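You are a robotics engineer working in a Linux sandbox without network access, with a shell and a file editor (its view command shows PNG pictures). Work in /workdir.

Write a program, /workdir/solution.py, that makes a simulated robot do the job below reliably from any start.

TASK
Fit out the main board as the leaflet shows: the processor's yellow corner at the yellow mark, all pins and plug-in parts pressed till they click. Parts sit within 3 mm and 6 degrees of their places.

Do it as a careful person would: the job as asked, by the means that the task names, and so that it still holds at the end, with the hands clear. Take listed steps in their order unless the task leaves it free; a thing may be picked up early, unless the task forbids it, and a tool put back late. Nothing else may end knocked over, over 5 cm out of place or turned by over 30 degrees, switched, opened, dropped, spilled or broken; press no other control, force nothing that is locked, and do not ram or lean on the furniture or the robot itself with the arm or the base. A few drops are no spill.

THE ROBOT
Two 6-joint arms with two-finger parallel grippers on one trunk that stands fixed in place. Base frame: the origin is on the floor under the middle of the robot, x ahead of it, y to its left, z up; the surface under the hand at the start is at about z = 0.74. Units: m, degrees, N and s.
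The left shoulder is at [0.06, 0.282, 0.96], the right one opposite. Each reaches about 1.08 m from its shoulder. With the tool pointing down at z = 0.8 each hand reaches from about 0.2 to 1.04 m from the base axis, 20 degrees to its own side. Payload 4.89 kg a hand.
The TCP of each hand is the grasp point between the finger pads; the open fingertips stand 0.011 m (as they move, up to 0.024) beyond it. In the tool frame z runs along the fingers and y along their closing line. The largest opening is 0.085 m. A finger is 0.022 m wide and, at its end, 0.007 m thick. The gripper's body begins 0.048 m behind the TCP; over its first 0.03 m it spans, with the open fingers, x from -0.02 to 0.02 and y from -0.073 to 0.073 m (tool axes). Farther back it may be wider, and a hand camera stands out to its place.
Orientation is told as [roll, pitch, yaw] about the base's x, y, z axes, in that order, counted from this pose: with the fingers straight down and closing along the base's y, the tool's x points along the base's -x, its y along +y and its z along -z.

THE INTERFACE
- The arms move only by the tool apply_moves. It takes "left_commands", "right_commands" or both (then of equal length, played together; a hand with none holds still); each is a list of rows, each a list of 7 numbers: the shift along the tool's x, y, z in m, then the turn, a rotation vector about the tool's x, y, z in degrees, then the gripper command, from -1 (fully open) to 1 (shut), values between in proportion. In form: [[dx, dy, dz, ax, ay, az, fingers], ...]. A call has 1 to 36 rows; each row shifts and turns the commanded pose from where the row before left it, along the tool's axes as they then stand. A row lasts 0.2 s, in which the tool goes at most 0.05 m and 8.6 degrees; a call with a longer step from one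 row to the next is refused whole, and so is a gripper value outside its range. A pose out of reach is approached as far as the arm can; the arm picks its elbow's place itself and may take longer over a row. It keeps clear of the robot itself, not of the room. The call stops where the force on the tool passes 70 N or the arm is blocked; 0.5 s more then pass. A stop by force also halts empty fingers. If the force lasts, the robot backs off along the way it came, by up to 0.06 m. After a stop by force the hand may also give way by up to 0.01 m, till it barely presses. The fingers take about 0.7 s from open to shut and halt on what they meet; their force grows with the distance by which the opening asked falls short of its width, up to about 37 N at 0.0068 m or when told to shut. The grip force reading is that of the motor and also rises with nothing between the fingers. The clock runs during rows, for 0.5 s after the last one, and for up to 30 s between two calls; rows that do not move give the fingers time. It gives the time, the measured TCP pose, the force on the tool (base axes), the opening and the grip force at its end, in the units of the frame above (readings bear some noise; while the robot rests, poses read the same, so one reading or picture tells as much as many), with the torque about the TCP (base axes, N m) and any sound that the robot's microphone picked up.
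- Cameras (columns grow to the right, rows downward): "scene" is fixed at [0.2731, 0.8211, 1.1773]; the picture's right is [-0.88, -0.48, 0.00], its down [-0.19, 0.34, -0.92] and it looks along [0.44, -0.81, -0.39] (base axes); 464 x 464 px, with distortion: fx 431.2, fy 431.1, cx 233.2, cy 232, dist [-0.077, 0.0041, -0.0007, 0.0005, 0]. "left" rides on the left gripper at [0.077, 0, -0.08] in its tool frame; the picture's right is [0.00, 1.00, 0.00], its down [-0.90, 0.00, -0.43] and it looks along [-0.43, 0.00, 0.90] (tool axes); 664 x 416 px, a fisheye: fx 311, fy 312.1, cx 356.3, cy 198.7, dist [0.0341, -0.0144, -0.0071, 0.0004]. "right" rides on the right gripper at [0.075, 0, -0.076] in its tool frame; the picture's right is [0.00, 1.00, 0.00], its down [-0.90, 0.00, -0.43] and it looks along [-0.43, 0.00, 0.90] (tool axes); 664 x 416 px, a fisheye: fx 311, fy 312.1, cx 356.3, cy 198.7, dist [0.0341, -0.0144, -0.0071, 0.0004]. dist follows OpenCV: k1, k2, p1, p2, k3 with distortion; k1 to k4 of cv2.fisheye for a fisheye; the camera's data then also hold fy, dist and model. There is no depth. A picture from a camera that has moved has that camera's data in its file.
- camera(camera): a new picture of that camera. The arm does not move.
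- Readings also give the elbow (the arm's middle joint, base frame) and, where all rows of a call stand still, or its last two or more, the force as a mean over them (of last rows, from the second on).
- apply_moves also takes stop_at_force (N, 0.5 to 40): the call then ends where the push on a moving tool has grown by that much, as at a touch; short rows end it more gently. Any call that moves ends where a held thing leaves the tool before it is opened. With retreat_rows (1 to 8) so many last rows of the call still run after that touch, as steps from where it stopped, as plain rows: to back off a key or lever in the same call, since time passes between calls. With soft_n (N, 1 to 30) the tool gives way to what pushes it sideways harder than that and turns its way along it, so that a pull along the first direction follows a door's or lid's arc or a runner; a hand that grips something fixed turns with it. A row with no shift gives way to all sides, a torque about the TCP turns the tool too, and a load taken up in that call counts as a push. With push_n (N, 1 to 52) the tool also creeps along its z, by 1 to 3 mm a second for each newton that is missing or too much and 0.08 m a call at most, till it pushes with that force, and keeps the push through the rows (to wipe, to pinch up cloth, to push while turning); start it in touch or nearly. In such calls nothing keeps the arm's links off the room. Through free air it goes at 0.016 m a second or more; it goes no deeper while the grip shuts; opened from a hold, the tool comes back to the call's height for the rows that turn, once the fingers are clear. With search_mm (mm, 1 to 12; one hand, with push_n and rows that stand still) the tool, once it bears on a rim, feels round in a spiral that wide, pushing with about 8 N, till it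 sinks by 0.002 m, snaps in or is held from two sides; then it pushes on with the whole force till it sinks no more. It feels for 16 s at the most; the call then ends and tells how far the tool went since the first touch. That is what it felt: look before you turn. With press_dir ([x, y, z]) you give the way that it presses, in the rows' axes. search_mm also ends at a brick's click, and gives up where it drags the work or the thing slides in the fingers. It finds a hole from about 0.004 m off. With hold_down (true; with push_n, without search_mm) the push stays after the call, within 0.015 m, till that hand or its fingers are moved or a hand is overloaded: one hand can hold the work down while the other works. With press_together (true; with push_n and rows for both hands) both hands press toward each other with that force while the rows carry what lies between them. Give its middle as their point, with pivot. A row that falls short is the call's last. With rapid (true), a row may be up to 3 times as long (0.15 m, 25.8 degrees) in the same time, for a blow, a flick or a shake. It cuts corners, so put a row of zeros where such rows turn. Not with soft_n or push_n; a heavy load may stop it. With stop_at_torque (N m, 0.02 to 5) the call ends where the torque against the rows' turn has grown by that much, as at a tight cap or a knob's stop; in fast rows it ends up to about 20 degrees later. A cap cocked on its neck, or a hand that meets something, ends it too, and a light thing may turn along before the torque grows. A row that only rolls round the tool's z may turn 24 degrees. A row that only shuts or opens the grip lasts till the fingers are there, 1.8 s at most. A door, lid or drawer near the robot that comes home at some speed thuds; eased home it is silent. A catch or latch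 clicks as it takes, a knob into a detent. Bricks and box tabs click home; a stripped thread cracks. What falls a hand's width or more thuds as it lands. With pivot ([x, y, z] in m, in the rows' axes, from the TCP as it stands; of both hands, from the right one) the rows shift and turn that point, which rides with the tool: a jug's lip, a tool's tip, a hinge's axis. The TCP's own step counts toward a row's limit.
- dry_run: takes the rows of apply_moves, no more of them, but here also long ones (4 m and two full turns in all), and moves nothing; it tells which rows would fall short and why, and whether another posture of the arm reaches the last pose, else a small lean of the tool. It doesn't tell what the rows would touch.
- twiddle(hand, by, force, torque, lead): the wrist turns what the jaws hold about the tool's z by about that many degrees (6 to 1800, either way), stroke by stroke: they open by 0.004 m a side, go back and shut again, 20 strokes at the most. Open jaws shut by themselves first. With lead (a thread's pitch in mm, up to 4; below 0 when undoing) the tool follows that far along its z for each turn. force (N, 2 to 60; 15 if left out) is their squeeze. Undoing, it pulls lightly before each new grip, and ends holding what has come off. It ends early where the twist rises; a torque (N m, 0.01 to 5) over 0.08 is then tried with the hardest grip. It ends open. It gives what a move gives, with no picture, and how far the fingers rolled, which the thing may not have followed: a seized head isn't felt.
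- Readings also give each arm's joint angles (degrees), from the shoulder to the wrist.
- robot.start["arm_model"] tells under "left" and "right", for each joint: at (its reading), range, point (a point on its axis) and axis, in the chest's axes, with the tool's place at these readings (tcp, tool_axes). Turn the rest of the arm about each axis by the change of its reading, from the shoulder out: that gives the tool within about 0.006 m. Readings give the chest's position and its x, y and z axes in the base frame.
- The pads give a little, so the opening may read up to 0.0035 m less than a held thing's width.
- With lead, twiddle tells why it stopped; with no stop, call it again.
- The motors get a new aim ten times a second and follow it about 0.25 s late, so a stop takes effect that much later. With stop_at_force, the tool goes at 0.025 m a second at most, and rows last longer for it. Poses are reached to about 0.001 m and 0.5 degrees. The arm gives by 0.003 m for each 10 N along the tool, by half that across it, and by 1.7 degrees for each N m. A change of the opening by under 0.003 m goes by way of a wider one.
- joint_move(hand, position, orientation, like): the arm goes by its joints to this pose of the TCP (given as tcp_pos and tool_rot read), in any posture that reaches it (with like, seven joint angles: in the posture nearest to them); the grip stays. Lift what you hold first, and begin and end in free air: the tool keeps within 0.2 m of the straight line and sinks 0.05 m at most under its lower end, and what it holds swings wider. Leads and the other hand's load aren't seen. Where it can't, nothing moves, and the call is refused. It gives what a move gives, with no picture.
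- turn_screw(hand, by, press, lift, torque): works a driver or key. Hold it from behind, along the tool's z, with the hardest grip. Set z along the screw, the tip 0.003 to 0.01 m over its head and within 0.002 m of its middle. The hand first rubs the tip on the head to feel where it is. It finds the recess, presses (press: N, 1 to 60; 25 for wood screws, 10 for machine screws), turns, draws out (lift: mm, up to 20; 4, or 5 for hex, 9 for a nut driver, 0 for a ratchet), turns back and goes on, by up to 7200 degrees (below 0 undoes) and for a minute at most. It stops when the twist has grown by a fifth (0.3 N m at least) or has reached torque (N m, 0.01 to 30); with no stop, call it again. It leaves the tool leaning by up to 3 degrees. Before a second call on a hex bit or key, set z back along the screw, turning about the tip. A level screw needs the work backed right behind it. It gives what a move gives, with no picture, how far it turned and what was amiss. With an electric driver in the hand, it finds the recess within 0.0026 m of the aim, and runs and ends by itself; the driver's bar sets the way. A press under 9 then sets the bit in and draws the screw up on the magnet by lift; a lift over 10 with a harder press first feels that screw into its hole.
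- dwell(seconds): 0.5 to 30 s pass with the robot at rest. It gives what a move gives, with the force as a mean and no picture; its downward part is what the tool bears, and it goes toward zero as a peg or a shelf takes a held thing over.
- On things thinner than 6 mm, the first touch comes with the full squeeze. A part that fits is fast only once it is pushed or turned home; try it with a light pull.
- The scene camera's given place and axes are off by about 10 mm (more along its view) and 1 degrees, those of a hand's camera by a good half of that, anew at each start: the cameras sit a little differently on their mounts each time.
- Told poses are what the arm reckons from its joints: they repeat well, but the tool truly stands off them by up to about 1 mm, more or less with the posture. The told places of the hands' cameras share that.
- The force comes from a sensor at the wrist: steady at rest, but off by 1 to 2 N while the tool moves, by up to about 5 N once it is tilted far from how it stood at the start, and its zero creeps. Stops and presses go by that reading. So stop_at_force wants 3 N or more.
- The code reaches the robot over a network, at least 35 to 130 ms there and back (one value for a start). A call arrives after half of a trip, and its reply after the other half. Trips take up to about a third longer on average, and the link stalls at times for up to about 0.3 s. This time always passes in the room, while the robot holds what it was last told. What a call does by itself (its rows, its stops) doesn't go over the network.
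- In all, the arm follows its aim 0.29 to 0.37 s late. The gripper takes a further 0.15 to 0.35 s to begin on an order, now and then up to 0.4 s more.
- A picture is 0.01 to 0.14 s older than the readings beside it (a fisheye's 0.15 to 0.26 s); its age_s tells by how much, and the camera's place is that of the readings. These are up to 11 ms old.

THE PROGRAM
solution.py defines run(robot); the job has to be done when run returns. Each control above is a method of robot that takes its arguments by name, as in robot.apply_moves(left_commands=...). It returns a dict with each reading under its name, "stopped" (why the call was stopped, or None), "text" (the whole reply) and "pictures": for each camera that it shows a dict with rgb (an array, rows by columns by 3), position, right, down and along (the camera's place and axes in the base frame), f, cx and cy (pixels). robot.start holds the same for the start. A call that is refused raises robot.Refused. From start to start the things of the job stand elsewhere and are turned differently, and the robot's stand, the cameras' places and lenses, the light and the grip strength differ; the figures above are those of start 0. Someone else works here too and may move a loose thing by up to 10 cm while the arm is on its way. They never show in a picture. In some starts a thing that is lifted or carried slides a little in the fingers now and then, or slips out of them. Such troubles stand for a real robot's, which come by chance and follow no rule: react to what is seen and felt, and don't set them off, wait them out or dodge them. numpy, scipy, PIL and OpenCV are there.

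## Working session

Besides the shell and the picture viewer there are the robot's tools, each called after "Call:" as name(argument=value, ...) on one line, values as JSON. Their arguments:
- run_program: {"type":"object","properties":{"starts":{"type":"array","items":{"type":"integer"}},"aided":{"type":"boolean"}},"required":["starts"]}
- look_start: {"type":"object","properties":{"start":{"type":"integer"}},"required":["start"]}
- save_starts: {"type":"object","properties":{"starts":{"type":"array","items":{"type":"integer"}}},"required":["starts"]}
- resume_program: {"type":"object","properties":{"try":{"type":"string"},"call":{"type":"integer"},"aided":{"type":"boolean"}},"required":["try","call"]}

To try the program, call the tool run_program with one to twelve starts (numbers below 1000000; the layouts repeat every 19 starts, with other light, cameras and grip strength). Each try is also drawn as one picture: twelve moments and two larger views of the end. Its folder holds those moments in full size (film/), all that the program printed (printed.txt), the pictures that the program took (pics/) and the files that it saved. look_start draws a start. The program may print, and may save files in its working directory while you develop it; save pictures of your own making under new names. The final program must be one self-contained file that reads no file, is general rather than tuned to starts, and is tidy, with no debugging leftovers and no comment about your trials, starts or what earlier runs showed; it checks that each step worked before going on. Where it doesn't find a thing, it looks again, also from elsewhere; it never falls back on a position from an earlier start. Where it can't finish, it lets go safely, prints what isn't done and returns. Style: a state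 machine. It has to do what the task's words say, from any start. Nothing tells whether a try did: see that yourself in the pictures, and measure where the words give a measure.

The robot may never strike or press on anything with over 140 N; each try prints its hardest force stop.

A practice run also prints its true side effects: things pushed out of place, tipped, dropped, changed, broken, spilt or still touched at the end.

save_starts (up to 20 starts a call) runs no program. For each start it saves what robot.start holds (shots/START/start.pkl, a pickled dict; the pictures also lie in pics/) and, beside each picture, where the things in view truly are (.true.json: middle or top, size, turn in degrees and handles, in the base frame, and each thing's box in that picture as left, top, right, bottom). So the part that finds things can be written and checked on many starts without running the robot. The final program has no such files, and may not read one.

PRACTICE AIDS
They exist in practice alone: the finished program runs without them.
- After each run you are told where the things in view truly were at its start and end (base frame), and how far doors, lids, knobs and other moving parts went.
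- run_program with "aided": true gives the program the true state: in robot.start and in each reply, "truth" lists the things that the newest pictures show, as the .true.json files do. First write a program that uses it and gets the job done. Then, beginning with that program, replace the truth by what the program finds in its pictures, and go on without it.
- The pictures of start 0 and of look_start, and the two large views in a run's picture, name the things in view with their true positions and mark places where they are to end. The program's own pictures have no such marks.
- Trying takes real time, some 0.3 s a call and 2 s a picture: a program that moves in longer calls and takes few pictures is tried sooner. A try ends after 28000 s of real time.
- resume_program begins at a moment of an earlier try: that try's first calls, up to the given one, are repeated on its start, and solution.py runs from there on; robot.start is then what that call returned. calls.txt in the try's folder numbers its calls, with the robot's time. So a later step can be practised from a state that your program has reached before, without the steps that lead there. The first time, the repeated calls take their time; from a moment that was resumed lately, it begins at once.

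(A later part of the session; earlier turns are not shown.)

```bash
cd /workdir; cat src/g_bench.py
```

```text
# ---------------------------------------------------------------- the bench as it is known

class Thing:
    """Something with a pose; it may ride on a base, which is another thing or a hand."""

    def __init__(self, shape, T, kind=None):
        self.shape, self.kind = shape, kind
        self.put(T)

    def put(self, T, base=None):
        self.base, self.local = base, inverse(base.pose) @ T if base else T

    @property
    def pose(self):
        return self.base.pose @ self.local if self.base else self.local

    @property
    def middle(self):
        return apply(self.pose, self.shape.middle)


def levelled(T, height, about):
    """T set level at a height, so that the point about stays where it is as seen from above."""
    level = pose(height * Z) @ turn(Z, heading(T[:3, 0]))
    level[:2, 3] = (about - apply(level @ inverse(T), about))[:2]
    return level


def misplacement(kind, T, seat):
    """How far a part at T is beside its seat and above it at the worst corner of its foot, and its tilt in degrees."""
    off = inverse(seat) @ T
    foot = kind.shape.corners[kind.shape.corners[:, 2] < MM]
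    moves = apply(off, foot) - foot
    return np.hypot(moves[:, 0], moves[:, 1]).max(), moves[:, 2].max(), np.degrees(np.arccos(min(off[2, 2], 1)))


class Bench:
    """What is known to stand on the bench, and how pictures bring it up to date."""

    def __init__(self, mat):
        self.room = Thing(ROOM, mat)
        self.leaflets = [Thing(LEAFLET, mat @ shift(115, y)) for y in (-80, 80)]
        self.board, self.trays, self.parts = None, [None, None], []
        self.fitted, self.doubted = {}, {kind: [] for kind in PARTS.values()}

    def scene(self, *without):
        things = [self.room, *self.leaflets, self.board, *self.trays, *self.parts]
        return [(thing.shape, thing.pose) for thing in things
                if thing and thing not in without and not isinstance(thing.base, Hand)]

    def relief(self, *without):
        return Relief(self.scene(*without))

    def seat(self, step):
        return self.board.pose @ shift(*step[1])

    def loose(self, kind):
        return [part for part in self.parts
                if part.kind is kind and part not in self.fitted.values() and not isinstance(part.base, Hand)]

    def holders(self, kind):
        """Each (tray, pose) in which a part of this kind is kept."""
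        return [(tray, tray.pose @ shift(*place) @ turn(Z, yaw)) for tray, holders in zip(self.trays, HOLDERS) if tray
                for name, place, yaw in holders if name == kind.name]

    def set_loose(self, part, T):
        """Notes where a loose part is; one that stands in its holder rides on the tray."""
        trays = [tray for tray, holder in self.holders(part.kind) if distance_between(T, holder) < 3 * MM and T[2, 2] > 0.99]
        part.put(T, *trays[:1])

    def add(self, kind, T):
        self.parts.append(Thing(kind.shape, T, kind))
        self.set_loose(self.parts[-1], T)
        return self.parts[-1]

    def find_room(self, views):
        self.room.put(Fit(MATS, self.room.pose, views, (20, 20, 0.1, 0.05, 0.05, 2), reaches=(25, 10, 4, 2)).pose)
        self.leaflets = [Thing(LEAFLET, find_leaflet(sorted(views, key=lambda view: -view.eye[0])[:4], self.room.pose))]

    def find_carriers(self, known, shapes, marks, evidence, scene):
        """Finds the board or the trays, which may be taken for each other, and gives them; None if never seen."""
        known = list(known)
        loads = [[part for part in self.parts if thing and part.base is thing] for thing in known]
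        sought = {index: stocked(shape, [(part.shape, part.local) for part in loads[index]] if known[index] else marks[index])
                  for index, shape in enumerate(shapes)}
        for index in (index for index in list(sought) * 3 if index in sought):
            expected = [known[index].pose] if known[index] else []
            found = search(sought[index], evidence, scene, self.room.pose[:2, 3], (0.3, 0.4), expected)
            near = best_placed(evidence, found.pose[:3, 3]) if found else []
            if near:
                rivals = [(best_sighting(kind, [found.pose], near, scene), other) for other, kind in sought.items()]
                found, index = max(rivals, key=lambda rival: rival[0].merit)
                level = levelled(found.pose, TABLE_Z - shapes[index].corners[:, 2].min(), found.pose[:3, 3])
                known[index] = known[index] or Thing(shapes[index], level)
                known[index].put(level)
                del sought[index]
                scene += [(thing.shape, thing.pose) for thing in (known[index], *loads[index])]
                for one in evidence:
                    one.explain([(thing.shape, thing.pose) for thing in (known[index], *loads[index])
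                                 if thing is known[index] or thing in self.fitted.values()])
        return known

    def find_board(self, views):
        """Gives the evidence of the views with the board accounted for."""
        scene = [(thing.shape, thing.pose) for thing in (self.room, *self.leaflets)]
        evidence = [Evidence(view, scene) for view in views]
        self.board, = self.find_carriers([self.board], [BOARD], [[]], evidence, scene)
        if self.board is None:
            raise Setback("the board is not to be seen")
        return evidence

    def take_stock(self, views, wanted):
        """Finds the board, the trays and the wanted loose parts, each named as often as it is wanted."""
        evidence = self.find_board(views)
        before = {kind: self.loose(kind) for kind in PARTS.values()}
        scene = self.scene(*self.trays, *itertools.chain(*before.values()))
        self.trays = self.find_carriers(self.trays, TRAYS, TRAY_MARKS, evidence, scene)
        self.parts = [part for part in self.parts if part not in before[part.kind]]
        for kind in PARTS.values():
            expected = [part.pose for part in before[kind]] + [T for _, T in self.holders(kind)]
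            for _ in range(wanted.count(kind.name)):
                free = [T for T in expected if all(distance_between(T, part.pose) > 5 * MM for part in self.loose(kind))]
                found = search(kind, evidence, self.scene(), self.room.pose[:2, 3] - (0.08, 0), (0.34, 0.52), free,
                               self.doubted[kind])
                if kind.shiny and self.holders(kind) and not self.doubted[kind] and not (found and found.merit > SURE):
                    self.add(kind, self.holders(kind)[0][1])
                elif found:
                    self.add(kind, found.pose)
                    for one in evidence:
                        one.explain([(kind.shape, found.pose)])

    def refit_carriers(self, views, near):
        """Follows the small shifts of the board and the trays near a point."""
        for thing in filter(None, (self.board, *self.trays)):
            if thing.shape.clearance(apply(inverse(thing.pose), near[None]), 0.1)[0] < 0.07:
                fit = Fit(thing.shape, thing.pose, views, (3, 3, 0.5, 0.1, 0.1, 1.5), self.scene(thing), (10, 5, 2), near)
                if fit.score > FAINT:
                    thing.put(levelled(fit.pose, thing.pose[2, 3], near))

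    def sight(self, part, views):
        """Measures a loose part in close views; tells whether it is there."""
        self.refit_carriers(views, part.middle)
        kind, scene = part.kind, self.scene(part)
        evidence = [Evidence(view, scene) for view in views]
        if part.base:
            holder = min((T for _, T in self.holders(kind)), key=lambda T: distance_between(T, part.pose))
            kept = [Sighting(kind, T, evidence, scene, (0.6, 0.6, 0.4, 0.1, 0.1, 1))
                    for T in (holder, *(holder @ slip for slip in [*kind.slips, *kind.flips]))]
            best = max(kept, key=lambda s: s.merit + 0.04 * (s is kept[0]))
            seen = best.plausible and best.lingers and distance_between(best.pose, holder) < 2 * MM
            if seen or kind.shiny and not self.doubted[kind]:
                part.put(best.pose if seen else holder, part.base)
                return True
        best = best_sighting(kind, [part.pose], evidence, scene)
        if best.merit < FAIR + 0.05:
            best = max(filter(None, (best, search(kind, evidence, scene, part.middle[:2], (0.03, 0.03)))),
                       key=lambda s: s.merit)
        if best.plausible and best.lingers:
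            self.set_loose(part, best.pose)
            return True
        self.doubted[kind].append(part.middle)
        return False

    def seek(self, kind, views, centre, seat):
        """Looks for a part that is not known yet round a point, or in its seat; gives it or None."""
        self.refit_carriers(views, centre)
        scene = self.scene()
        found = search(kind, [Evidence(view, scene) for view in views], scene, centre[:2], (0.13, 0.13),
                       self.fallen_in(kind, seat, centre), self.doubted[kind])
        return self.add(kind, found.pose) if found and found.merit > FAIR - 0.05 else None

    def fallen_in(self, kind, seat, near):
        """The poses in which a part that was lost near a point could stand in its seat or its holder."""
        places = [T for T in (seat, *(T for _, T in self.holders(kind))) if np.linalg.norm((T[:3, 3] - near)[:2]) < 0.04]
        return [lifted(T, height) for T in places for height in (0, 0.6 * kind.entry)]

    def anchor(self, views, about):
        """Moves the board to where the first view shows it, and gives the views corrected so that they agree with it."""
        anchored = []
        for view in views:
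            fit = Fit(BOARD, self.board.pose, [view], (3, 3, 1.5, 0.4, 0.4, 0.8), self.scene(self.board), (12, 6, 3, 2), about)
            if fit.score > FAINT:
                if not anchored:
                    self.board.put(levelled(fit.pose, BOARD_Z, about))
                anchored.append(copy.copy(view))
                anchored[-1].tool = self.board.pose @ inverse(fit.pose) @ view.tool
        if not anchored:
            raise Displaced("the board is not where it was")
        return anchored

    def measure_load(self, hand, views, refused=False):
        """Measures how a part sits in the fingers; tells whether it could be made out.

        A part that its seat has just refused may well be the wrong way round.
        """
        part, scene = hand.load, self.scene()
        pads = hand.pose @ pose((finger_reach(hand.opening) - 6 * MM) * Z)

        def fitted(guess, slack=(3, 1, 3, 2.5, 6, 3), reaches=(7, 4, 2)):
            return Fit(part.shape, guess, views, slack, scene, reaches, pads[:3, 3], pads[:3, :3])

        best = plain = fitted(part.pose, (1.5, 0.7, 1.5) + (part.shape.radius / 0.02,) * 3, (5, 3, 2))
        guesses = [part.pose] + [plain.pose @ slip for slip in part.kind.slips]
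        if plain.score < SURE - 0.05:
            slides = [*turn(Y, [-28, -12, 12, 28]), shift(x=-5), shift(x=5), shift(z=-5), shift(z=5), shift(z=10)]
            guesses += [pads @ slide @ inverse(pads) @ part.pose for slide in slides]
        for guess in guesses:
            if abs((inverse(pads) @ guess @ inverse(part.pose) @ pads)[1, 3]) < 3 * MM:
                best = max(best, fitted(guess), key=lambda fit: fit.score + (0.035 + 3 / (fit.seen + 5)) * (fit is plain))
        flipped = [fitted(best.pose @ flip) for flip in part.kind.flips if refused or best.score < 0.35]
        best = max([best, *flipped], key=lambda fit: fit.lead_over(best) + (fit is best) * (-0.02 if refused else 0.1))
        if best.score > 0.22:
            part.put(best.pose, hand)
        return best.score > 0.22

    def measure_fitted(self, part, seat, views):
        """The best fit of a part on or a little above its seat; one that is only laid down may lie the wrong way round."""
        guesses = [*lifted(seat, np.arange(0, part.kind.inside + MM, 2.5 * MM)),
                   *(seat @ flip for flip in part.kind.flips if not part.kind.push)]
        fits = [Fit(part.shape, guess, views, (1, 1, 1.5, 3.5, 3.5, 2), self.scene(part), (5, 3, 2), seat[:3, 3])
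                for guess in guesses]
        return max(fits, key=lambda fit: fit.score + 0.02 * (fit is fits[0]))


# ---------------------------------------------------------------- moving about the bench

def aimed(hand, eye, pitch, yaw=0.0):
    """The tool pose that brings a hand's camera to eye."""
    tool = turn(Z, yaw) @ turn(Y, pitch) @ DOWN
    return pose(eye - apply(tool, hand.lens.mount[:3, 3])) @ tool


class Pilot:
    """Brings the hands where they are needed without touching anything."""

    def __init__(self, rig, bench):
        self.rig, self.bench = rig, bench

    def reach(self, hand, goal, beside=False, within=0.012):
        """Goes to a pose if there is a way; the other hand makes room unless it has to stay beside."""
        other, relief = self.rig.other(hand), self.bench.relief()
        self.rig.withdraw(hand)
        crowded = not beside and gap_between(hand.balls(goal), other.balls(other.pose)) < 0.04
        way = None if crowded else route(hand, goal, relief, other)
        if way is None and not beside and self.reach(other, other.home, beside=True):
            way = route(hand, goal, relief, other)
        way = way or route(hand, goal, relief, other, 0.004)
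        if way is not None:
            self.rig.move(hand, way, rest=2, within=within)
        return way is not None

    def travel(self, hand, goal, beside=False):
        if not self.reach(hand, goal, beside):
            raise Setback(f"the {hand.name} hand has no free way")

    def spread(self, hand, opening):
        """Sets the fingers of an empty hand, high enough above all things."""
        opening = min(opening, WIDEST)
        if abs(opening - hand.asked) > 0.4 * MM:
            self.rig.withdraw(hand)
            relief = self.bench.relief()
            room = min(hand_room(hand.pose[None], between, relief, 3)[0] for between in np.linspace(hand.opening, opening, 3))
            if room < 3 * MM:
                self.rig.move(hand, [lifted(hand.pose, 6 * MM - room)])
            self.rig.open_to(hand, opening)

    def picture_from(self, hand, tools, beside=False):
        """A picture from the first of these poses that can be reached, or None."""
        relief = self.bench.relief()
        free = (tool for tool in tools if hand.leeway(tool) > 3 and arm_room(hand, tool, relief) > 0.015
                and hand_room(tool[None], hand.opening, relief, 6)[0] > 0.01)
        for tool in itertools.islice(free, 6):
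            if self.reach(hand, tool, beside, within=0.06):
                return self.rig.picture(hand)
        return None

    def look(self, hand, target, distance, elevation, unlike=(), part=None, beside=False):
        """A picture of a point, from another side than the views in unlike, with the part in plain sight."""
        other, scene, subject = self.rig.other(hand), self.bench.scene(part), None
        self.rig.withdraw(hand)
        if beside:
            scene.append((hand_shape(other.opening), other.pose))
        if part:
            points, normals = apply(part.pose, part.kind.skin[0][:600]), part.kind.skin[1][:600] @ part.pose[:3, :3].T
            nearest = np.argsort(np.linalg.norm(points - target, axis=1))[:160:2]
            subject = points[nearest], normals[nearest]
        obstacle = other.balls(other.pose if beside else other.home)
        for farther in (1, 1.3, 1.7):
            tools = viewpoints(hand, target, distance * farther, elevation, self.bench.relief(), obstacle, hand.pose,
                               [view.eye for view in unlike], subject, scene)
            view = self.picture_from(hand, tools, beside)
            if view:
                return view
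        raise Setback(f"the {hand.name} camera has no free view")

    def survey(self, jitter):
        """Pictures of the whole work area from above."""
        views, rows = [], (-0.31, -0.18, -0.05, 0.09)
        for hand in self.rig.hands:
            if not hand.load:
                self.spread(hand, WIDEST)
            for x, y in [(x, 0.09) for x in rows] + [(x, 0.28) for x in rows[::-1]]:
                eye = apply(self.bench.room.pose, (x, y * hand.side, 0.27)) + RANDOM.uniform(-jitter, jitter, 3) * (1, 1, 0)
                inward = X if x < -0.1 else -X
                views.append(self.picture_from(hand, [aimed(hand, eye + inward * k * 0.02, pitch)
                                                      for k in range(6) for pitch in (15, 0)]))
        return [view for view in views if view]

    def board_views(self, hand):
        """Close pictures of the board with the hand turned and opened in different ways."""
        views = []
        for yaw, opening in ((70, WIDEST), (-20, 0.05), (-110, 0.02)):
            self.spread(hand, opening)
            yaws = [hand.side * yaw * share for share in (1, 0.8, 0.6, 0.3)]
            middle = self.bench.board.pose[:3, 3] + 0.18 * Z
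            views.append(self.picture_from(hand, [aimed(hand, middle - apply(turn(Z, a), 0.05 * X), 5, a) for a in yaws]))
        return [view for view in views if view]
```

```bash
cd /workdir; cat dev/lib.py | head -60; cat dev/ev.py | head -40; cat exp/log.py
```

```text
import glob,os,pickle,sys,json,time
os.environ.setdefault('OPENBLAS_NUM_THREADS','1')
for _f in sorted(glob.glob('/workdir/src/[a-y]_*.py')): exec(compile(open(_f).read(),_f,'exec'))
np.set_printoptions(precision=2,suppress=True,linewidth=170)
def told_place(p): return frame(p['position'],p['along'],p['down'])
def toolpose(st,h): return pose(st[h+'_tcp_pos'],Rotation.from_euler('xyz',st[h+'_tool_rot'],degrees=True).as_matrix()@DOWN[:3,:3])
def mklens(start,h):
    if isinstance(start,int): start=pickle.load(open(f'/workdir/shots/{start}/start.pkl','rb'))
    return Lens(start['pictures'][h],toolpose(start,h))
def save(f,im): cv2.imwrite('/workdir/v/'+f,im[...,::-1] if im.ndim==3 else im)
def tile(ims,cols):
    h=max(i.shape[0] for i in ims); w=max(i.shape[1] for i in ims); M=np.zeros(((len(ims)+cols-1)//cols*h,cols*w,3),np.uint8)
    for k,i in enumerate(ims): M[k//cols*h:k//cols*h+i.shape[0],k%cols*w:k%cols*w+i.shape[1]]=i
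    return M
def draw(view,items,centre=None,half=None,size=480,gam=0.7,around=(),box=None,text=''):
    if box is None:
        c=view.pixels(np.array(centre)); r=half/np.linalg.norm(centre-view.eye)*view.lens.focus[0]; box=(c[0]-r,c[1]-r,c[0]+r,c[1]+r)
    s=size/(box[2]-box[0]); H=int((box[3]-box[1])*s)
    im=cv2.warpAffine(view.rgb,np.array([[s,0,-s*box[0]],[0,s,-s*box[1]]]),(size,H),flags=cv2.INTER_CUBIC)
    im=(255*(im/255.)**gam).astype(np.uint8)
    for shape,T in items:
        ar=[a for a in list(around)+view.hands if a[0] is not shape]
        e=Edges(view,shape,T,ar,2); m=e.pull(T,0.9)[3]
        for p,a,w,k in zip(e.pixels,e.across,e.weight,m):
            t=np.array([a[1],-a[0]])*min(0.8,4/s); q=[tuple(np.round(((p+d)-box[:2])*s*16).astype(int)) for d in (-t,t)]
            cv2.line(im,q[0],q[1],(0,255,0) if k>0.4 else (255,0,255),1,cv2.LINE_AA,4)
    cv2.putText(im,text,(3,14),0,0.5,(255,255,0),1)
    return im
def show6(T): return np.r_[T[:3,3]*1e3,np.degrees(rotation_vector(T))]
def logviews(run,start):
    L=pickle.load(open(f'/workdir/runs/{run}/log.pkl','rb')); lens={h:mklens(start,h) for h in('left','right')}; V=[]
    for r in L:
        (h,p),=r['pictures'].items(); v=View(p['rgb'],lens[h],r['st'].get('read',told_place(p)@inverse(lens[h].told)),r['st'][h+'_opening']); v.hand=h; v.st=r['st']; V.append(v)
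    return V,lens
def baviews(run,start):
    sys.path.insert(0,'/workdir/dev'); import base
    fs,cc,_=pickle.load(open(f'/workdir/runs/{run}/ba.pkl','rb')); lens={h:mklens(start,h) for h in('left','right')}; V=[]
    for f,c in zip(fs,cc):
        if '000_' in f: continue
        h='left' if 'left' in f else 'right'; p=json.load(open('/workdir/'+f[:-4]+'.json')); p['rgb']=c.rgb
        v=View(p['rgb'],lens[h],pose(c.p,c.R)@inverse(lens[h].mount),0.0853); v.hand=h; v.name=f[-13:]; V.append(v)
    return V,lens
def facefit(shape,obs,reach=3,only=None,prior=1.5,quiet=False):
    """obs: list of (view,T,around). prints face positions of each solid."""
    data={}
    for v,T,around in obs:
        e=Edges(v,shape,T,[a for a in list(around)+v.hands if a[0] is not shape],reach)
        pts,slope,_,_=e.pull(T,1); slope=slope@T[:3,:3]
        done=np.zeros(len(pts),bool)
        for k,s in list(enumerate(shape.solids))[::-1]:
            if not s.sharp: continue
            q=apply(inverse(s.place),e.points); g=slope@s.place[:3,:3]; tol=2e-5
            inz=(q[:,2]>s.span[0]-tol)&(q[:,2]<s.span[1]+tol)
            cols=[(np.abs(q[:,2]-z)<tol)*g[:,2] for z in s.span]
            if s.radius:
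                d=q[:,:2]-s.outline.mean(0); on=inz&(np.abs(np.linalg.norm(d,axis=1)-s.radius)<tol)
                cols+=[g[:,0],g[:,1],np.sum(unit(d)*g[:,:2],1)/2]
            else:
                st,run,out=s.sides(); D=q[:,:2]@out[:,:2].T-np.sum(out[:,:2]*st,1); on=inz&(np.abs(D.max(1))<tol)
                cols+=[(np.abs(D[:,j])<tol)*(g@out[j]) for j in range(len(out))]
# python3 dev/ev.py RUN:ev[,ev] ... [half=mm] [size=px] [cols=n] [x]
exec(open('/workdir/dev/lib.py').read())
o=dict(a.split('=') for a in sys.argv[1:] if '=' in a); ims=[]
for a in sys.argv[1:]:
    if ':' in a:
        run,l=a.split(':')
        for i in l.split(','): ims+=evpics(run,int(i),float(o.get('half',0))*MM,int(o.get('size',380)),'x' in sys.argv)
save('ev.png',tile(ims,int(o.get('cols',4))))

import os,pickle,time,traceback,resource
class Dev:
    cap=2300; out=None; clock=0.0; calls=0; events=[]; job=None; truth=None; crops=[]
def P(*a): print('%7.1f #%d'%(Dev.clock,Dev.calls),*a,file=Dev.out,flush=True)
def f1(v): return '('+' '.join('%.1f'%x for x in np.ravel(v))+')'
def d6(A,B,c=None):
    c=A[:3,3] if c is None else c; t=twist_between(A,B,c); return f1(t[:3]*1e3)+f1(np.degrees(t[3:]))
def shape_name(sh):
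    for n,k in PARTS.items():
        if k.shape is sh: return n
    for n,s in dict(ROOM=ROOM,LEAFLET=LEAFLET,BOARD=BOARD,T0=TRAYS[0],T1=TRAYS[1]).items():
        if s is sh: return n
    return 2*(sh.solids[0].span[0]+0.1*MM)
def named(sc): return [(shape_name(s),T) for s,T in sc]
def vrec(v): return dict(call=v.call,hand=v.hand,tool=v.tool,opening=v.opening,others=named(v.others),mount=v.lens.mount)
def gdesc(g,T):
    t=T@g['tool']; tip=apply(g['tool'],(0,0,finger_reach(g['width'])))*1e3
    return 'w%.0f tip(%.0f,%.0f,%.0f) v%.1f t%.0f g%.1f s%.1f c%.1f'%(g['width']*1e3,*tip,g['cover']*1e3,np.degrees(np.arccos(min(1,-t[2,2]))),g['gap']*1e3,g['shortfall']*1e3,g['cost'])
class Tap:
    def __init__(s,r): s.r=r; s.start=r.start; s.Refused=r.Refused
    def apply_moves(s,**k):
        Dev.calls+=1; r=s.r.apply_moves(**k); Dev.clock=r['clock']; Dev.last=r; return r
    def camera(s,**k):
        Dev.calls+=1; r=s.r.camera(**k); Dev.truth=r.get('truth'); return r
def wrap(cls,name):
    def deco(f):
        old=getattr(cls,name); setattr(cls,name,lambda *a,**k:f(old,*a,**k))
    return deco
@wrap(Rig,'picture')
def _(old,rig,hand):
    v=old(rig,hand); v.call=Dev.calls; v.hand=hand.name; return v
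@wrap(Rig,'send')
def _(old,rig,hand,rows,**o):
    a=hand.pose; op=hand.opening; st=old(rig,hand,rows,**o); heard=re.findall(r'heard:.*',Dev.last['text']); t=Dev.job.task
    if st or heard or o or abs(op-hand.opening)>0.0003:
        w=''
        if t.part is not None and t.step[1] and Dev.job.calibrated and hand.load and o: w='at '+d6(Dev.job.target,t.part.pose)
        P('    ',hand.name[0],len(rows),{k:v for k,v in o.items() if k!='press_dir'},'moved',f1((hand.pose-a)[:3,3]*1e3),w,'F',f1(Dev.last[hand.name+'_contact_force']),'op %.1f/%.1f'%(Dev.last[hand.name+'_opening']*1e3,hand.asked*1e3),(st or '')[:150].replace('the force on the tool changed by as much as was asked','TOUCH').replace('; the commanded pose is now the measured one',''),heard or '')
    return st
@wrap(Rig,'move')
def _(old,rig,hand,way,*a,**k):
    try: old(rig,hand,way,*a,**k)
    except Setback as e:
        if 'short' in str(e): P('     SHORT',d6(way[-1],hand.pose),'joints',f1(hand.joints(hand.pose)),'least leeway %.0f'%hand.leeway(np.array(way)).min(),Dev.last['text'][:200].replace('\n',' '))
        raise
    if distance_between(hand.pose,way[-1])>0.004: P('     off by',d6(way[-1],hand.pose))
def event(tag,part,views,T,before,**k):
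    b=Dev.job.bench; sc=b.scene(part)
    f=Fit(part.shape,T,views,(1e-3,)*6,sc,(2,))
    Dev.events.append(dict(tag=tag,name=part.kind.name,pose=T,before=before,views=[vrec(v) for v in views],scene=named(sc),clock=Dev.clock,calls=Dev.calls,score=f.score,**k))
    tr=''
    if Dev.truth:
        c=apply(T,part.shape.middle); n={'cooler':'finned cooler','switch':'start button block','buzzer':'beeper'}.get(part.kind.name,part.kind.name); L=[t for t in Dev.truth if t['name']==n and 'centre' in t]
        if L: t=min(L,key=lambda t:np.linalg.norm(c-t['centre'])); tr=' truth%s tilt %.0f/%s'%(f1((t['centre']-c)*1e3),np.degrees(np.arccos(min(1,T[2,2]))),t.get('tilt'))
    return 'ev%d score %.2f/%.0f%s'%(len(Dev.events)-1,f.score,f.seen,tr)
@wrap(Bench,'sight')
def _(old,b,part,views):
    A=part.pose; ok=old(b,part,views); P('   sight',ok,'held' if part.base else '',d6(A,part.pose,apply(A,part.shape.middle)),event('sight',part,views,part.pose,A,ok=ok)); return ok
@wrap(Bench,'seek')
def _(old,b,kind,views,c,seat):
    p=old(b,kind,views,c,seat); q=p or Thing(kind.shape,pose(c),kind); P('   seek',f1(c*1e3),p and f1(p.middle*1e3),event('seek',q,views,q.pose,q.pose,centre=c,seat=seat,ok=bool(p))); return p
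@wrap(Bench,'anchor')
def _(old,b,views,c):
    A=b.board.pose; r=old(b,views,c); P('   anchor',d6(A,b.board.pose,c),[d6(v.tool,w.tool,c) for v in views for w in r if w.call==v.call],'elev',[int(np.degrees(np.arcsin(unit(v.eye-c)[2]))) for v in views],'dist',[int(1e3*np.linalg.norm(v.eye-c)) for v in views]); return r
@wrap(Bench,'measure_load')
def _(old,b,hand,views,*a):
    p=hand.load; A=p.pose; ok=old(b,hand,views,*a); P('   load',ok,d6(A,p.pose),event('load',p,views,p.pose,A,ok=ok,tool=hand.pose,opening=hand.opening)); return ok
@wrap(Bench,'measure_fitted')
def _(old,b,part,seat,views):
    f=old(b,part,seat,views); x=misplacement(part.kind,f.pose,seat); P('   fitted',part.kind.name,'beside %.1f height %.1f tilt %.1f'%(x[0]*1e3,x[1]*1e3,x[2]),d6(seat,f.pose),event('fitted',part,views,f.pose,seat)); return f
@wrap(Bench,'take_stock')
def _(old,b,views,wanted):
    old(b,views,wanted); P('   stock',len(views),'views; missing',[n for n in set(wanted) if len(b.loose(PARTS[n]))<wanted.count(n)],'mounts',[d6(h.lens.told,h.lens.mount) for h in Dev.job.rig.hands])
    Dev.events.append(dict(tag='stock',views=[vrec(v) for v in views],scene=named(b.scene()),clock=Dev.clock,calls=Dev.calls))
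@wrap(Job,'make_plan')
def _(old,j,hands):
    p=old(j,hands); P('   plan',p and '%s %.1f [%s]%s'%(p.hand.name,p.cost,gdesc(p.grip,j.task.part.pose),'' if p.taken is None else ' HO [%s]'%gdesc(p.taken,j.target))); return p
for _s in State:
    if _s is not State.DONE:
        def _w(old,j,_s=_s):
            P('==' if _s is State.CHOOSE else ' ',_s.name,j.setback if _s is State.RECOVER else '','%s cpu %.0f mem %.0f'%(j.undone[:1],time.process_time(),resource.getrusage(0).ru_maxrss/1e3) if _s is State.CHOOSE else gdesc(j.task.grip,j.target) if _s is State.ALIGN else gdesc(j.task.plan.taken,j.target) if _s is State.HAND_OVER else '')
            if _s is State.CHOOSE: pickle.dump(Dev.events,open('events.pkl','wb'))
            if Dev.clock>Dev.cap and _s not in (State.FINISH,State.RECOVER) and not any(h.load for h in j.rig.hands): P('CAPPED'); return State.FINISH
            r=old(j)
            if _s is State.GIVE_UP and j.calibrated and j.undone and j.task.step[1]:
                P('SKIPPED',j.task.step); STEPS.remove(j.task.step); return State.CHOOSE
            return r
        wrap(Job,_s.name.lower())(_w)
def run(robot):
    Dev.out=open('log.txt','w'); t0=time.time(); Dev.job=Job(Tap(robot))
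    try: Dev.job.run()
    except Exception: P(traceback.format_exc()); print(traceback.format_exc()[-400:])
    pickle.dump(Dev.events,open('events.pkl','wb'))
    P('END real %.0f cpu %.0f mem %.0f'%(time.time()-t0,time.process_time(),resource.getrusage(resource.RUSAGE_SELF).ru_maxrss/1e3))
```

```bash
cd /workdir; cat src/h_job.py
```

```text
# ---------------------------------------------------------------- the job

State = enum.Enum("State", "CALIBRATE SURVEY CHOOSE SEARCH LOOK NUDGE APPROACH PICK CARRY HAND_OVER SET_DOWN ALIGN "
                           "SEAT RELEASE VERIFY PRESS REVIEW RECOVER GIVE_UP FINISH DONE")
MOST_SETBACKS, MOST_STATES = 14, 150
SET_DOWN_COST, NUDGE_COST = 22.0, 24.0
HOVER = 0.012


class Task:
    """One step of the leaflet, and how far it has got."""

    def __init__(self, step):
        self.step, self.kind = step, PARTS[step[0]]
        self.part = self.hand = self.plan = self.grip = self.rested = self.seats = self.last_seen = None
        self.views, self.spoilt = [], []
        self.states = self.setbacks = self.rounds = self.presses = self.releases = self.nudges = 0
        self.refused = False


class Job:
    """The state machine: each state is the method of the same name, which gives the next state."""

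    def __init__(self, robot):
        self.rig = Rig(robot)
        self.bench = self.pilot = self.setback = None
        self.task = Task(STEPS[0])
        self.calibrated, self.surveys, self.reviews = False, 0, 0

    def run(self):
        state = State.CALIBRATE
        while state is not State.DONE:
            self.task.states += 1
            try:
                if self.task.states == MOST_STATES:
                    state = State.GIVE_UP
                state = getattr(self, state.name.lower())()
            except Setback as setback:
                self.setback, state = setback, State.RECOVER

    @property
    def undone(self):
        return [step for step in STEPS if not self.bench or step not in self.bench.fitted]

    @property
    def target(self):
        return self.bench.seat(self.task.step)

    # -------------------------------------------------------------- finding things

    def calibrate(self):
        """Finds the work area and the board, and learns how the cameras sit on the hands."""
        rig, overview = self.rig, []
        for hand in rig.hands:
            rig.move(hand, [aimed(hand, np.array([0.45, 0.27 * hand.side, 1.17]), 5)], rest=2)
            overview.append(rig.picture(hand))
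        self.bench = Bench(find_mat(overview))
        self.pilot = Pilot(rig, self.bench)
        views = self.pilot.survey(0.03 * bool(self.task.setbacks))
        own = {hand: [view for view in views if view.lens is hand.lens] for hand in rig.hands}
        for hand in rig.hands:
            if len(own[hand]) < 4:
                raise Setback("the work area is out of reach")
            hand.lens.learn_tint(own[hand])
            rough_mount(hand.lens, own[hand])
        self.bench.find_room(views)
        self.bench.find_board(views)
        for hand in rig.hands:
            board = fine_mount(hand.lens, own[hand] + self.pilot.board_views(hand), self.bench.board.pose)
            self.bench.board.put(levelled(board, BOARD_Z, board[:3, 3]))
        self.bench.find_room(views)
        self.bench.take_stock(views, [name for name, _ in self.undone])
        if None in self.bench.trays and self.task.setbacks < 2:
            raise Setback("a tray is not to be seen")
        self.calibrated = True
        return State.CHOOSE

    def survey(self):
        """Looks over the whole work area again."""
        task, wanted = self.task, [name for name, _ in self.undone]
        holding = any(hand.load for hand in self.rig.hands)
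        if holding:
            wanted.remove(task.kind.name)
        self.bench.take_stock(self.pilot.survey(0.05), wanted)
        task.seats = None
        if not holding and not self.bench.loose(task.kind):
            task.setbacks += 3
            raise Setback(f"the {task.kind.name} is not to be seen")
        return State.CARRY if holding else State.CHOOSE

    def choose(self):
        """Takes up the next step of the leaflet with the part that is easiest to get."""
        if not self.undone:
            return State.REVIEW
        if self.task.step != self.undone[0]:
            self.task, self.rig.clicked = Task(self.undone[0]), False
        task, parts = self.task, self.bench.loose(self.task.kind)
        if not parts:
            return State.SURVEY
        if len(parts) > 1:
            parts.sort(key=lambda part: min(grips["cost"].min() for grips in self.picks(part, self.rig.hands).values()))
        return self.take_up(parts[0])

    def take_up(self, part):
        """The state in which to go on with a part; one that has fallen into its seat is checked there."""
        task = self.task
        task.part = part
        beside, height, _ = misplacement(task.kind, part.pose, self.target)
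        if beside > 3 * MM or height > task.kind.entry + 2 * MM:
            return State.LOOK
        task.hand = self.nearest_hand(part.middle)
        self.pilot.look(task.hand, part.middle, 0.15, 65, part=part)
        return State.VERIFY

    def search(self):
        """Looks from several sides round the place where the part was last seen."""
        task, views = self.task, []
        if task.part in self.bench.parts:
            self.bench.parts.remove(task.part)
        centre = np.r_[task.last_seen[:2], TABLE_Z + 0.015]
        for distance, elevation in ((0.24, 85), (0.2, 60), (0.2, 55), (0.17, 70)):
            views.append(self.pilot.look(self.nearest_hand(centre), centre, distance, elevation, views[-2:]))
            task.part = self.bench.seek(task.kind, views, centre, self.target) if len(views) % 2 == 0 else None
            if task.part:
                return self.take_up(task.part)
        return State.SURVEY

    def nearest_hand(self, point):
        return self.rig.hands[int(point[1] < 0.03)]

    # -------------------------------------------------------------- taking a part

    def picks(self, part, hands):
        """The rated grips of each hand; those that have failed, or that need a wide turn, cost more."""
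        relief = self.bench.relief(part)
        picks = {hand: pickings(hand, part.kind, part.pose, relief) for hand in hands}
        for hand, grips in picks.items():
            tools = part.pose @ grips["tool"]
            grips["cost"] += angle_between(tools, hand.pose) / 120
            for failed in self.task.spoilt:
                grips["cost"] += 5 * ((distance_between(tools, failed) < 6 * MM) & (angle_between(tools, failed) < 25))
        return picks

    def seats(self):
        task = self.task
        if task.seats is None:
            relief = self.bench.relief(task.part)
            task.seats = {hand: seatings(hand, task.kind, grips_of(task.kind), self.target, relief) for hand in self.rig.hands}
        return task.seats

    def make_plan(self, hands):
        """The best way to take the part; if no grip leads on to its seat, it is taken to be put down elsewhere."""
        task = self.task
        picks = self.picks(task.part, hands)
        plans = [best_plan(self.rig.hands, task.kind, picks, self.seats(), self.bench.relief(task.part))]
        for hand, grips in picks.items():
            grip = grips.ravel()[grips["cost"].argmin()]
            plans.append(Plan(hand, grip, grip["cost"] + SET_DOWN_COST))
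        plan = min(filter(None, plans), key=lambda plan: plan.cost)
        return plan if np.isfinite(plan.cost) else None

    def look(self):
        """Takes a close look at the part from the side, with the hand that is to take it."""
        task, part = self.task, self.task.part
        task.plan, task.rounds, task.last_seen = self.make_plan(self.rig.hands), 0, part.middle
        hand, distance = task.plan.hand if task.plan else self.nearest_hand(part.middle), 0.125 + part.shape.radius / 2
        if task.plan:
            unlike = [View(None, hand.lens, backed(part.pose @ task.plan.grip["tool"], 0.04), 0)]
        else:
            unlike = [self.pilot.look(hand, part.middle, distance, 70, part=part)]
        task.views = unlike * (not task.plan) + [self.pilot.look(hand, part.middle, distance, 42, unlike, part)]
        if task.plan:
            return State.APPROACH
        if not self.bench.sight(part, task.views):
            return State.SEARCH
        task.plan = self.make_plan(self.rig.hands)
        if task.plan is None:
            return State.NUDGE
        return State.APPROACH if task.plan.hand is hand else State.LOOK

    def nudge(self):
        """Moves a part that cannot be taken where it lies to a freer spot, from behind or by a fingertip on top."""
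        task, rig, part = self.task, self.rig, self.task.part
        hand = self.nearest_hand(part.middle)
        stroke = None if part.base else nudging(hand, task.kind, part.pose, self.bench.relief(part))
        task.nudges += 1
        task.spoilt.clear()
        if stroke is None or task.nudges % 4 == 0:
            raise Setback(f"there is no room to take the {task.kind.name}")
        tool, way = stroke
        self.pilot.spread(hand, 0)
        self.pilot.travel(hand, lifted(tool, 0.02))
        hand.exit = hand.pose
        rig.feel(hand, [tool], 3, step=0.003)
        start = hand.pose
        if hand_room(tool[None], 0, Relief([(part.shape, part.pose)]), 0)[0] < 0:
            rig.push(hand, -Z, 4, 1, way=[pose(way) @ start], soft_n=6)
        else:
            rig.feel(hand, [pose(way) @ lifted(start, 0.5 * MM)], 5)
        part.put(pose((hand.pose - start)[:3, 3] * (1, 1, 0)) @ part.pose)
        hand.exit, task.last_seen = lifted(hand.pose, 0.02), part.middle
        rig.withdraw(hand)
        return State.LOOK

    def approach(self):
        """Goes in front of the part, measures it from there, and plans the grip anew."""
        task, part, hand, grip = self.task, self.task.part, self.task.plan.hand, self.task.plan.grip
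        self.pilot.spread(hand, grip["width"] + 2 * grip["gap"])
        goal = part.pose @ grip["tool"]
        self.pilot.travel(hand, backed(goal, grip["depth"] + 0.025))
        task.views = task.views[:1] + task.views[1:][-1:] + [self.rig.picture(hand)]
        if not self.bench.sight(part, task.views):
            return State.SEARCH
        task.plan, task.rounds = self.make_plan([hand]), task.rounds + 1
        if task.plan is None or task.plan.grip["cost"] > NUDGE_COST + 6 * task.nudges - 3 * len(task.spoilt) and not part.base:
            return State.NUDGE
        new = part.pose @ task.plan.grip["tool"]
        settled_on = distance_between(new, goal) < 0.012 and angle_between(new, goal) < 17
        return State.PICK if settled_on or task.rounds > 2 else State.APPROACH

    def pick(self):
        task, rig, part, hand, grip = self.task, self.rig, self.task.part, self.task.plan.hand, self.task.plan.grip
        tool, opening = part.pose @ grip["tool"], grip["width"] + 2 * grip["gap"]
        goal, before = lifted(tool, grip["shortfall"]), backed(tool, grip["depth"] + 0.02)
        self.pilot.spread(hand, opening)
        if distance_between(hand.pose, before) > 0.025 or angle_between(hand.pose, before) > 20:
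            self.pilot.travel(hand, before)
        rig.ease(hand, before)
        task.spoilt.append(tool)
        hand.exit = before
        if rig.feel(hand, [goal], 5) > min(2.5 * MM + grip["depth"] / 10, 4 * MM):
            raise Setback(f"the fingers met something on their way to the {task.kind.name}")
        if grip["cover"] - grip["shortfall"] < 3.5 * MM:
            growth = finger_reach(grip["width"]) - finger_reach(hand.opening)
            rig.feel(hand, [backed(goal, -growth - 2 * MM)], 4, step=1.5 * MM)
            rig.play(hand, [backed(hand.pose, growth + 0.2 * MM)])
        self.grasp(hand, grip, tool)
        task.spoilt.pop()
        task.rested = tool @ inverse(grip["tool"])
        hand.exit = lifted(hand.pose, 0.016)
        rig.play(hand, [hand.exit], step=0.004)
        hand.exit = None
        return State.CARRY

    def grasp(self, hand, grip, tool):
        """Shuts the fingers on the part, for which the hand should stand at tool, and checks their opening."""
        task, opening, other = self.task, hand.asked, self.rig.other(hand)
        passed, other.load = other.load, None
        self.rig.open_to(hand, 0)
        if not max(grip["width"] - 3.5 * MM, EMPTY) < hand.opening < grip["width"] + 2.2 * MM:
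            other.load = passed
            self.rig.open_to(hand, opening)
            self.bench.doubted[task.kind].append(task.part.middle)
            raise Setback(f"the fingers did not close on the {task.kind.name} as planned")
        hand.load = task.part
        miss = (inverse(hand.pose) @ tool)[:3, 3] * (1, 0, 1)
        task.part.put(hand.pose @ pose(miss) @ inverse(grip["tool"]), hand)
        task.hand, task.grip, task.rounds = hand, grip.copy(), 0

    # -------------------------------------------------------------- bringing it to its seat

    def carry(self):
        """Decides from the grip as it is whether the part goes to its seat, to the other hand, or down again."""
        task, hand, relief = self.task, self.task.hand, self.bench.relief()
        task.grip["tool"], task.grip["cost"] = inverse(task.part.local), 0
        direct, other = seatings(hand, task.kind, np.array([task.grip]), self.target, relief)[0], self.rig.other(hand)
        if direct["cost"] > self.seats()[other]["cost"].min() + HAND_OVER_COST:
            task.plan = hand_over_plan(hand, other, task.kind, np.array([task.grip]), self.seats()[other], relief)
            if task.plan and task.plan.cost < direct["cost"]:
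                return State.HAND_OVER
        if direct["cost"] > SET_DOWN_COST + 8:
            return State.SET_DOWN
        task.grip, task.part.local = direct, inverse(direct["tool"])
        return State.ALIGN

    def hand_over(self):
        task, rig, part, giver, taken = self.task, self.rig, self.task.part, self.task.hand, self.task.plan.taken
        taker, expected = rig.other(giver), task.plan.meeting @ taken["tool"]
        self.pilot.spread(taker, taken["width"] + 2 * PASSING_GAP)
        self.pilot.travel(giver, task.plan.meeting @ inverse(part.local))
        self.pilot.travel(taker, backed(expected, 0.1), beside=True)
        taker.exit = taker.pose
        rig.move(taker, [backed(expected, taken["depth"] + 0.03)], rest=2, step=0.02)
        across, own = rig.picture(taker), rig.picture(giver)
        fingers = Fit(hand_shape(giver.opening), giver.pose, [across], (1.2, 1.2, 1.2, 0.2, 0.2, 0.2), centre=part.middle)
        offset = fingers.pose @ inverse(giver.pose) if fingers.score > FAINT else np.eye(4)
        across.tool = inverse(offset) @ across.tool
        seen = self.bench.measure_load(giver, [own, across])
        task.grip["tool"], tool = inverse(part.local), offset @ part.pose @ taken["tool"]
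        if not seen or distance_between(tool, expected) > 0.012 or angle_between(tool, expected) > 15 \
                or hand_over_room(task.grip, taken) < 1.2 * MM:
            raise Setback(f"the {task.kind.name} has moved in the fingers")
        rig.move(taker, [backed(tool, taken["depth"] + 0.012)], step=0.01)
        taker.exit = backed(tool, 0.09)
        if rig.feel(taker, [tool], 4) > 3 * MM:
            raise Setback("the hands met")
        gap = task.grip["width"] + 2 * PASSING_GAP
        self.grasp(taker, taken, tool)
        taker.exit, giver.exit = None, backed(giver.pose, 0.09)
        rig.open_to(giver, gap)
        rig.withdraw(giver)
        return State.CARRY

    def set_down(self):
        """Puts the part down on a free spot, so that it can be taken another way."""
        task, hand = self.task, self.task.hand
        task.grip["tool"] = inverse(task.part.local)
        T, grip = putting_down(hand, task.kind, task.grip, task.rested, self.bench.relief())
        self.pilot.travel(hand, lifted(grip["tool"], 0.025))
        self.rig.feel(hand, [lifted(grip["tool"], -0.004)], 3.5, step=0.003)
        self.let_go(hand, grip["gap"])
        self.bench.set_loose(task.part, T)
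        return State.LOOK

    def let_go(self, hand, gap):
        part, hand.load = hand.load, None
        part.put(part.pose)
        hand.exit = backed(hand.pose, self.task.grip["depth"] + 0.022)
        self.rig.open_to(hand, hand.opening + 2 * gap)
        self.rig.withdraw(hand)

    def both_views(self, hand, point, afresh):
        """Views of a point on the board by the hand that works there and, from the side, by the other hand."""
        own, other = self.rig.picture(hand), self.rig.other(hand)
        if afresh or not other.lens.shows(View(None, other.lens, other.pose, 0).pixels(point), 60):
            side = self.pilot.look(other, point, 0.15, 33, [own], self.task.part, beside=True)
        else:
            side = self.rig.picture(other)
        return self.bench.anchor([own, side], point)

    def align(self):
        """Holds the part over its seat and measures how it stands to the board."""
        task, hand, part = self.task, self.task.hand, self.task.part

        def hover():
            return lifted(self.target, task.kind.entry + HOVER) @ inverse(part.local)

        if not task.rounds or distance_between(hand.pose, hover()) > 0.012 or angle_between(hand.pose, hover()) > 8:
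            self.pilot.travel(hand, lifted(hover(), 0.006))
        self.rig.ease(hand, hover())
        views = self.both_views(hand, lifted(self.target, task.kind.entry + HOVER / 2)[:3, 3], afresh=task.rounds % 2 == 0)
        seen = self.bench.measure_load(hand, views, task.refused)
        task.rounds, task.refused = task.rounds + 1, False
        if not seen:
            if task.rounds < 3:
                return State.ALIGN
            if not task.kind.shiny:
                raise Setback(f"the {task.kind.name} is not to be made out in the fingers")
        beside, _, tilt = misplacement(task.kind, part.pose, self.target)
        if distance_between(hand.pose, hover()) > 0.006 or tilt > 5:
            return State.CARRY
        return State.SEAT if beside < 2.5 * MM and tilt < 2.5 or task.rounds > 2 else State.ALIGN

    def seat(self):
        """Lowers the part into its seat by feel and pushes till it clicks."""
        task, rig, hand, kind = self.task, self.rig, self.task.hand, self.task.kind
        tool = self.target @ inverse(task.part.local)

        def outside():
            return not rig.clicked and task.part.pose[2, 3] - self.target[2, 3] > kind.inside

        rig.ease(hand, lifted(tool, kind.entry + 4 * MM))
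        rig.clicked, hand.exit = False, lifted(tool, kind.entry + HOVER)
        rig.feel(hand, [lifted(tool, -MM)], 4, step=1.5 * MM)
        if not kind.push:
            rig.push(hand, -Z, 4, 3, soft_n=1)
        elif not rig.clicked:
            rig.push(hand, -Z, 13, 7, soft_n=2)
            if outside():
                rig.push(hand, -Z, 13, 3, search_mm=3)
        if outside():
            task.refused = True
            raise Setback(f"the {kind.name} did not go in")
        if kind.push and not rig.clicked:
            rig.push(hand, -Z, 22, 6, soft_n=4)
        return State.RELEASE

    def release(self):
        self.let_go(self.task.hand, self.task.grip["gap"])
        self.task.presses, self.task.releases = 0, self.task.releases + 1
        return State.VERIFY

    def verify(self):
        """Measures how the part sits: it is done, needs pressing, or has to be taken again."""
        task, kind, part = self.task, self.task.kind, self.task.part
        views = self.both_views(task.hand, lifted(self.target, kind.entry)[:3, 3], afresh=False)
        fit = self.bench.measure_fitted(part, self.target, views)
        beside, height, tilt = misplacement(kind, fit.pose, self.target)
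        askew = tilt > 5.5 and fit.score > 0.45 and task.releases < 3
        if kind.push:
            done = (height < 2.5 * MM or task.presses > 0) if self.rig.clicked \
                else task.presses > 1 and height < MM and fit.score > FAIR
        else:
            done = beside < (0.7 + 0.3 * task.releases + 0.7 * (kind.name == "processor")) * MM and height < 1.6 * MM
        if fit.score > (0.12 if self.rig.clicked else 0.22) and done and not askew:
            part.put(self.target if kind.push else fit.pose, self.bench.board)
            self.bench.fitted[task.step] = part
            return State.CHOOSE
        task.last_seen = part.middle
        if fit.score < 0.22:
            self.bench.doubted[kind].append(part.middle)
            return State.SEARCH
        part.put(fit.pose)
        return State.PRESS if kind.push and beside < 3 * MM and not askew and tilt < 9 and task.presses < 3 else State.LOOK

    def press(self):
        """Presses the part home with the fingertips."""
        task, rig, relief = self.task, self.rig, self.bench.relief(self.task.part)
        task.presses += 1
        upright = lifted(self.target, task.part.pose[2, 3] - self.target[2, 3])
        options = [(hand, grip) for hand in rig.hands for grip in seatings(hand, task.kind, pressing(task.kind), upright, relief)]
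        hand, grip = min(options, key=lambda option: option[1]["cost"] + 3 * (option[0] is not task.hand)
                         + angle_between(upright @ option[1]["tool"], option[0].pose) / 60)
        if not np.isfinite(grip["cost"]):
            raise Setback(f"there is no room to press the {task.kind.name}")
        task.hand, tool = hand, upright @ grip["tool"]
        self.pilot.spread(hand, grip["width"])
        self.pilot.travel(hand, lifted(tool, 0.012))
        hand.exit = lifted(tool, 0.03)
        rig.feel(hand, [lifted(tool, -0.008)], 4, step=0.003)
        rig.push(hand, -Z, task.kind.push + 7 * task.presses, 8)
        rig.withdraw(hand)
        return State.VERIFY

    # -------------------------------------------------------------- ending, well or not

    def review(self):
        """Looks over the board from four sides; a part that is no longer home is taken up again."""
        middle, views = self.bench.board.pose[:3, 3] + 0.015 * Z, []
        self.task, self.reviews = Task((STEPS[-1][0], None)), self.reviews + 1
        if self.reviews > 3:
            return State.FINISH
        for hand in self.rig.hands:
            for _ in range(2):
                views.append(self.pilot.look(hand, middle, 0.21, 50, views))
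        views = self.bench.anchor(views, middle)
        for step, part in self.bench.fitted.items():
            fit = self.bench.measure_fitted(part, self.bench.seat(step), views)
            beside, height, _ = misplacement(part.kind, fit.pose, self.bench.seat(step))
            if part.kind.push and fit.seen > 25 and (fit.score < 0.12 or max(beside, height) > 2.5 * MM):
                del self.bench.fitted[step]
                self.task, self.rig.clicked = Task(step), False
                self.task.part, self.task.hand, self.task.last_seen = part, self.nearest_hand(part.middle), part.middle
                part.put(fit.pose)
                return State.PRESS if fit.score > 0.22 else State.SEARCH
        return State.FINISH

    def recover(self):
        """Draws the hands back after a setback and finds the state from which to try again."""
        task, setback = self.task, self.setback
        task.setbacks += 1
        print(f"{task.kind.name}: {setback}")
        if task.setbacks > MOST_SETBACKS + 6:
            return self.report()
        for hand in self.rig.hands:
            if hand.load and hand.opening < EMPTY:
                task.last_seen = hand.load.middle
                self.bench.doubted[task.kind] += [apply(T, task.kind.shape.middle) for _, T in self.bench.holders(task.kind)]
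                self.bench.parts.remove(hand.load)
                hand.load = None
        for hand in sorted(self.rig.hands, key=lambda hand: bool(hand.load)):
            self.rig.withdraw(hand)
        if task.setbacks > MOST_SETBACKS:
            return State.GIVE_UP
        if not self.calibrated:
            return State.CALIBRATE
        if not self.undone:
            return State.FINISH
        if isinstance(setback, Displaced):
            return State.SURVEY
        if any(hand.load for hand in self.rig.hands):
            return State.SET_DOWN if task.setbacks % 4 == 0 else State.CARRY
        if isinstance(setback, Slipped):
            return State.SEARCH
        return State.SURVEY if task.setbacks % 4 == 3 else State.CHOOSE

    def give_up(self):
        self.task.setbacks = max(self.task.setbacks, MOST_SETBACKS)
        if any(hand.load for hand in self.rig.hands):
            self.set_down()
        return State.FINISH

    def finish(self):
        for hand in self.rig.hands if self.pilot else []:
            self.pilot.travel(hand, hand.home)
        return self.report()

    def report(self):
        print("Not done: " + ", ".join(name for name, _ in self.undone) if self.undone else "The board is fitted out.")
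        return State.DONE


def run(robot):
    Job(robot).run()
```

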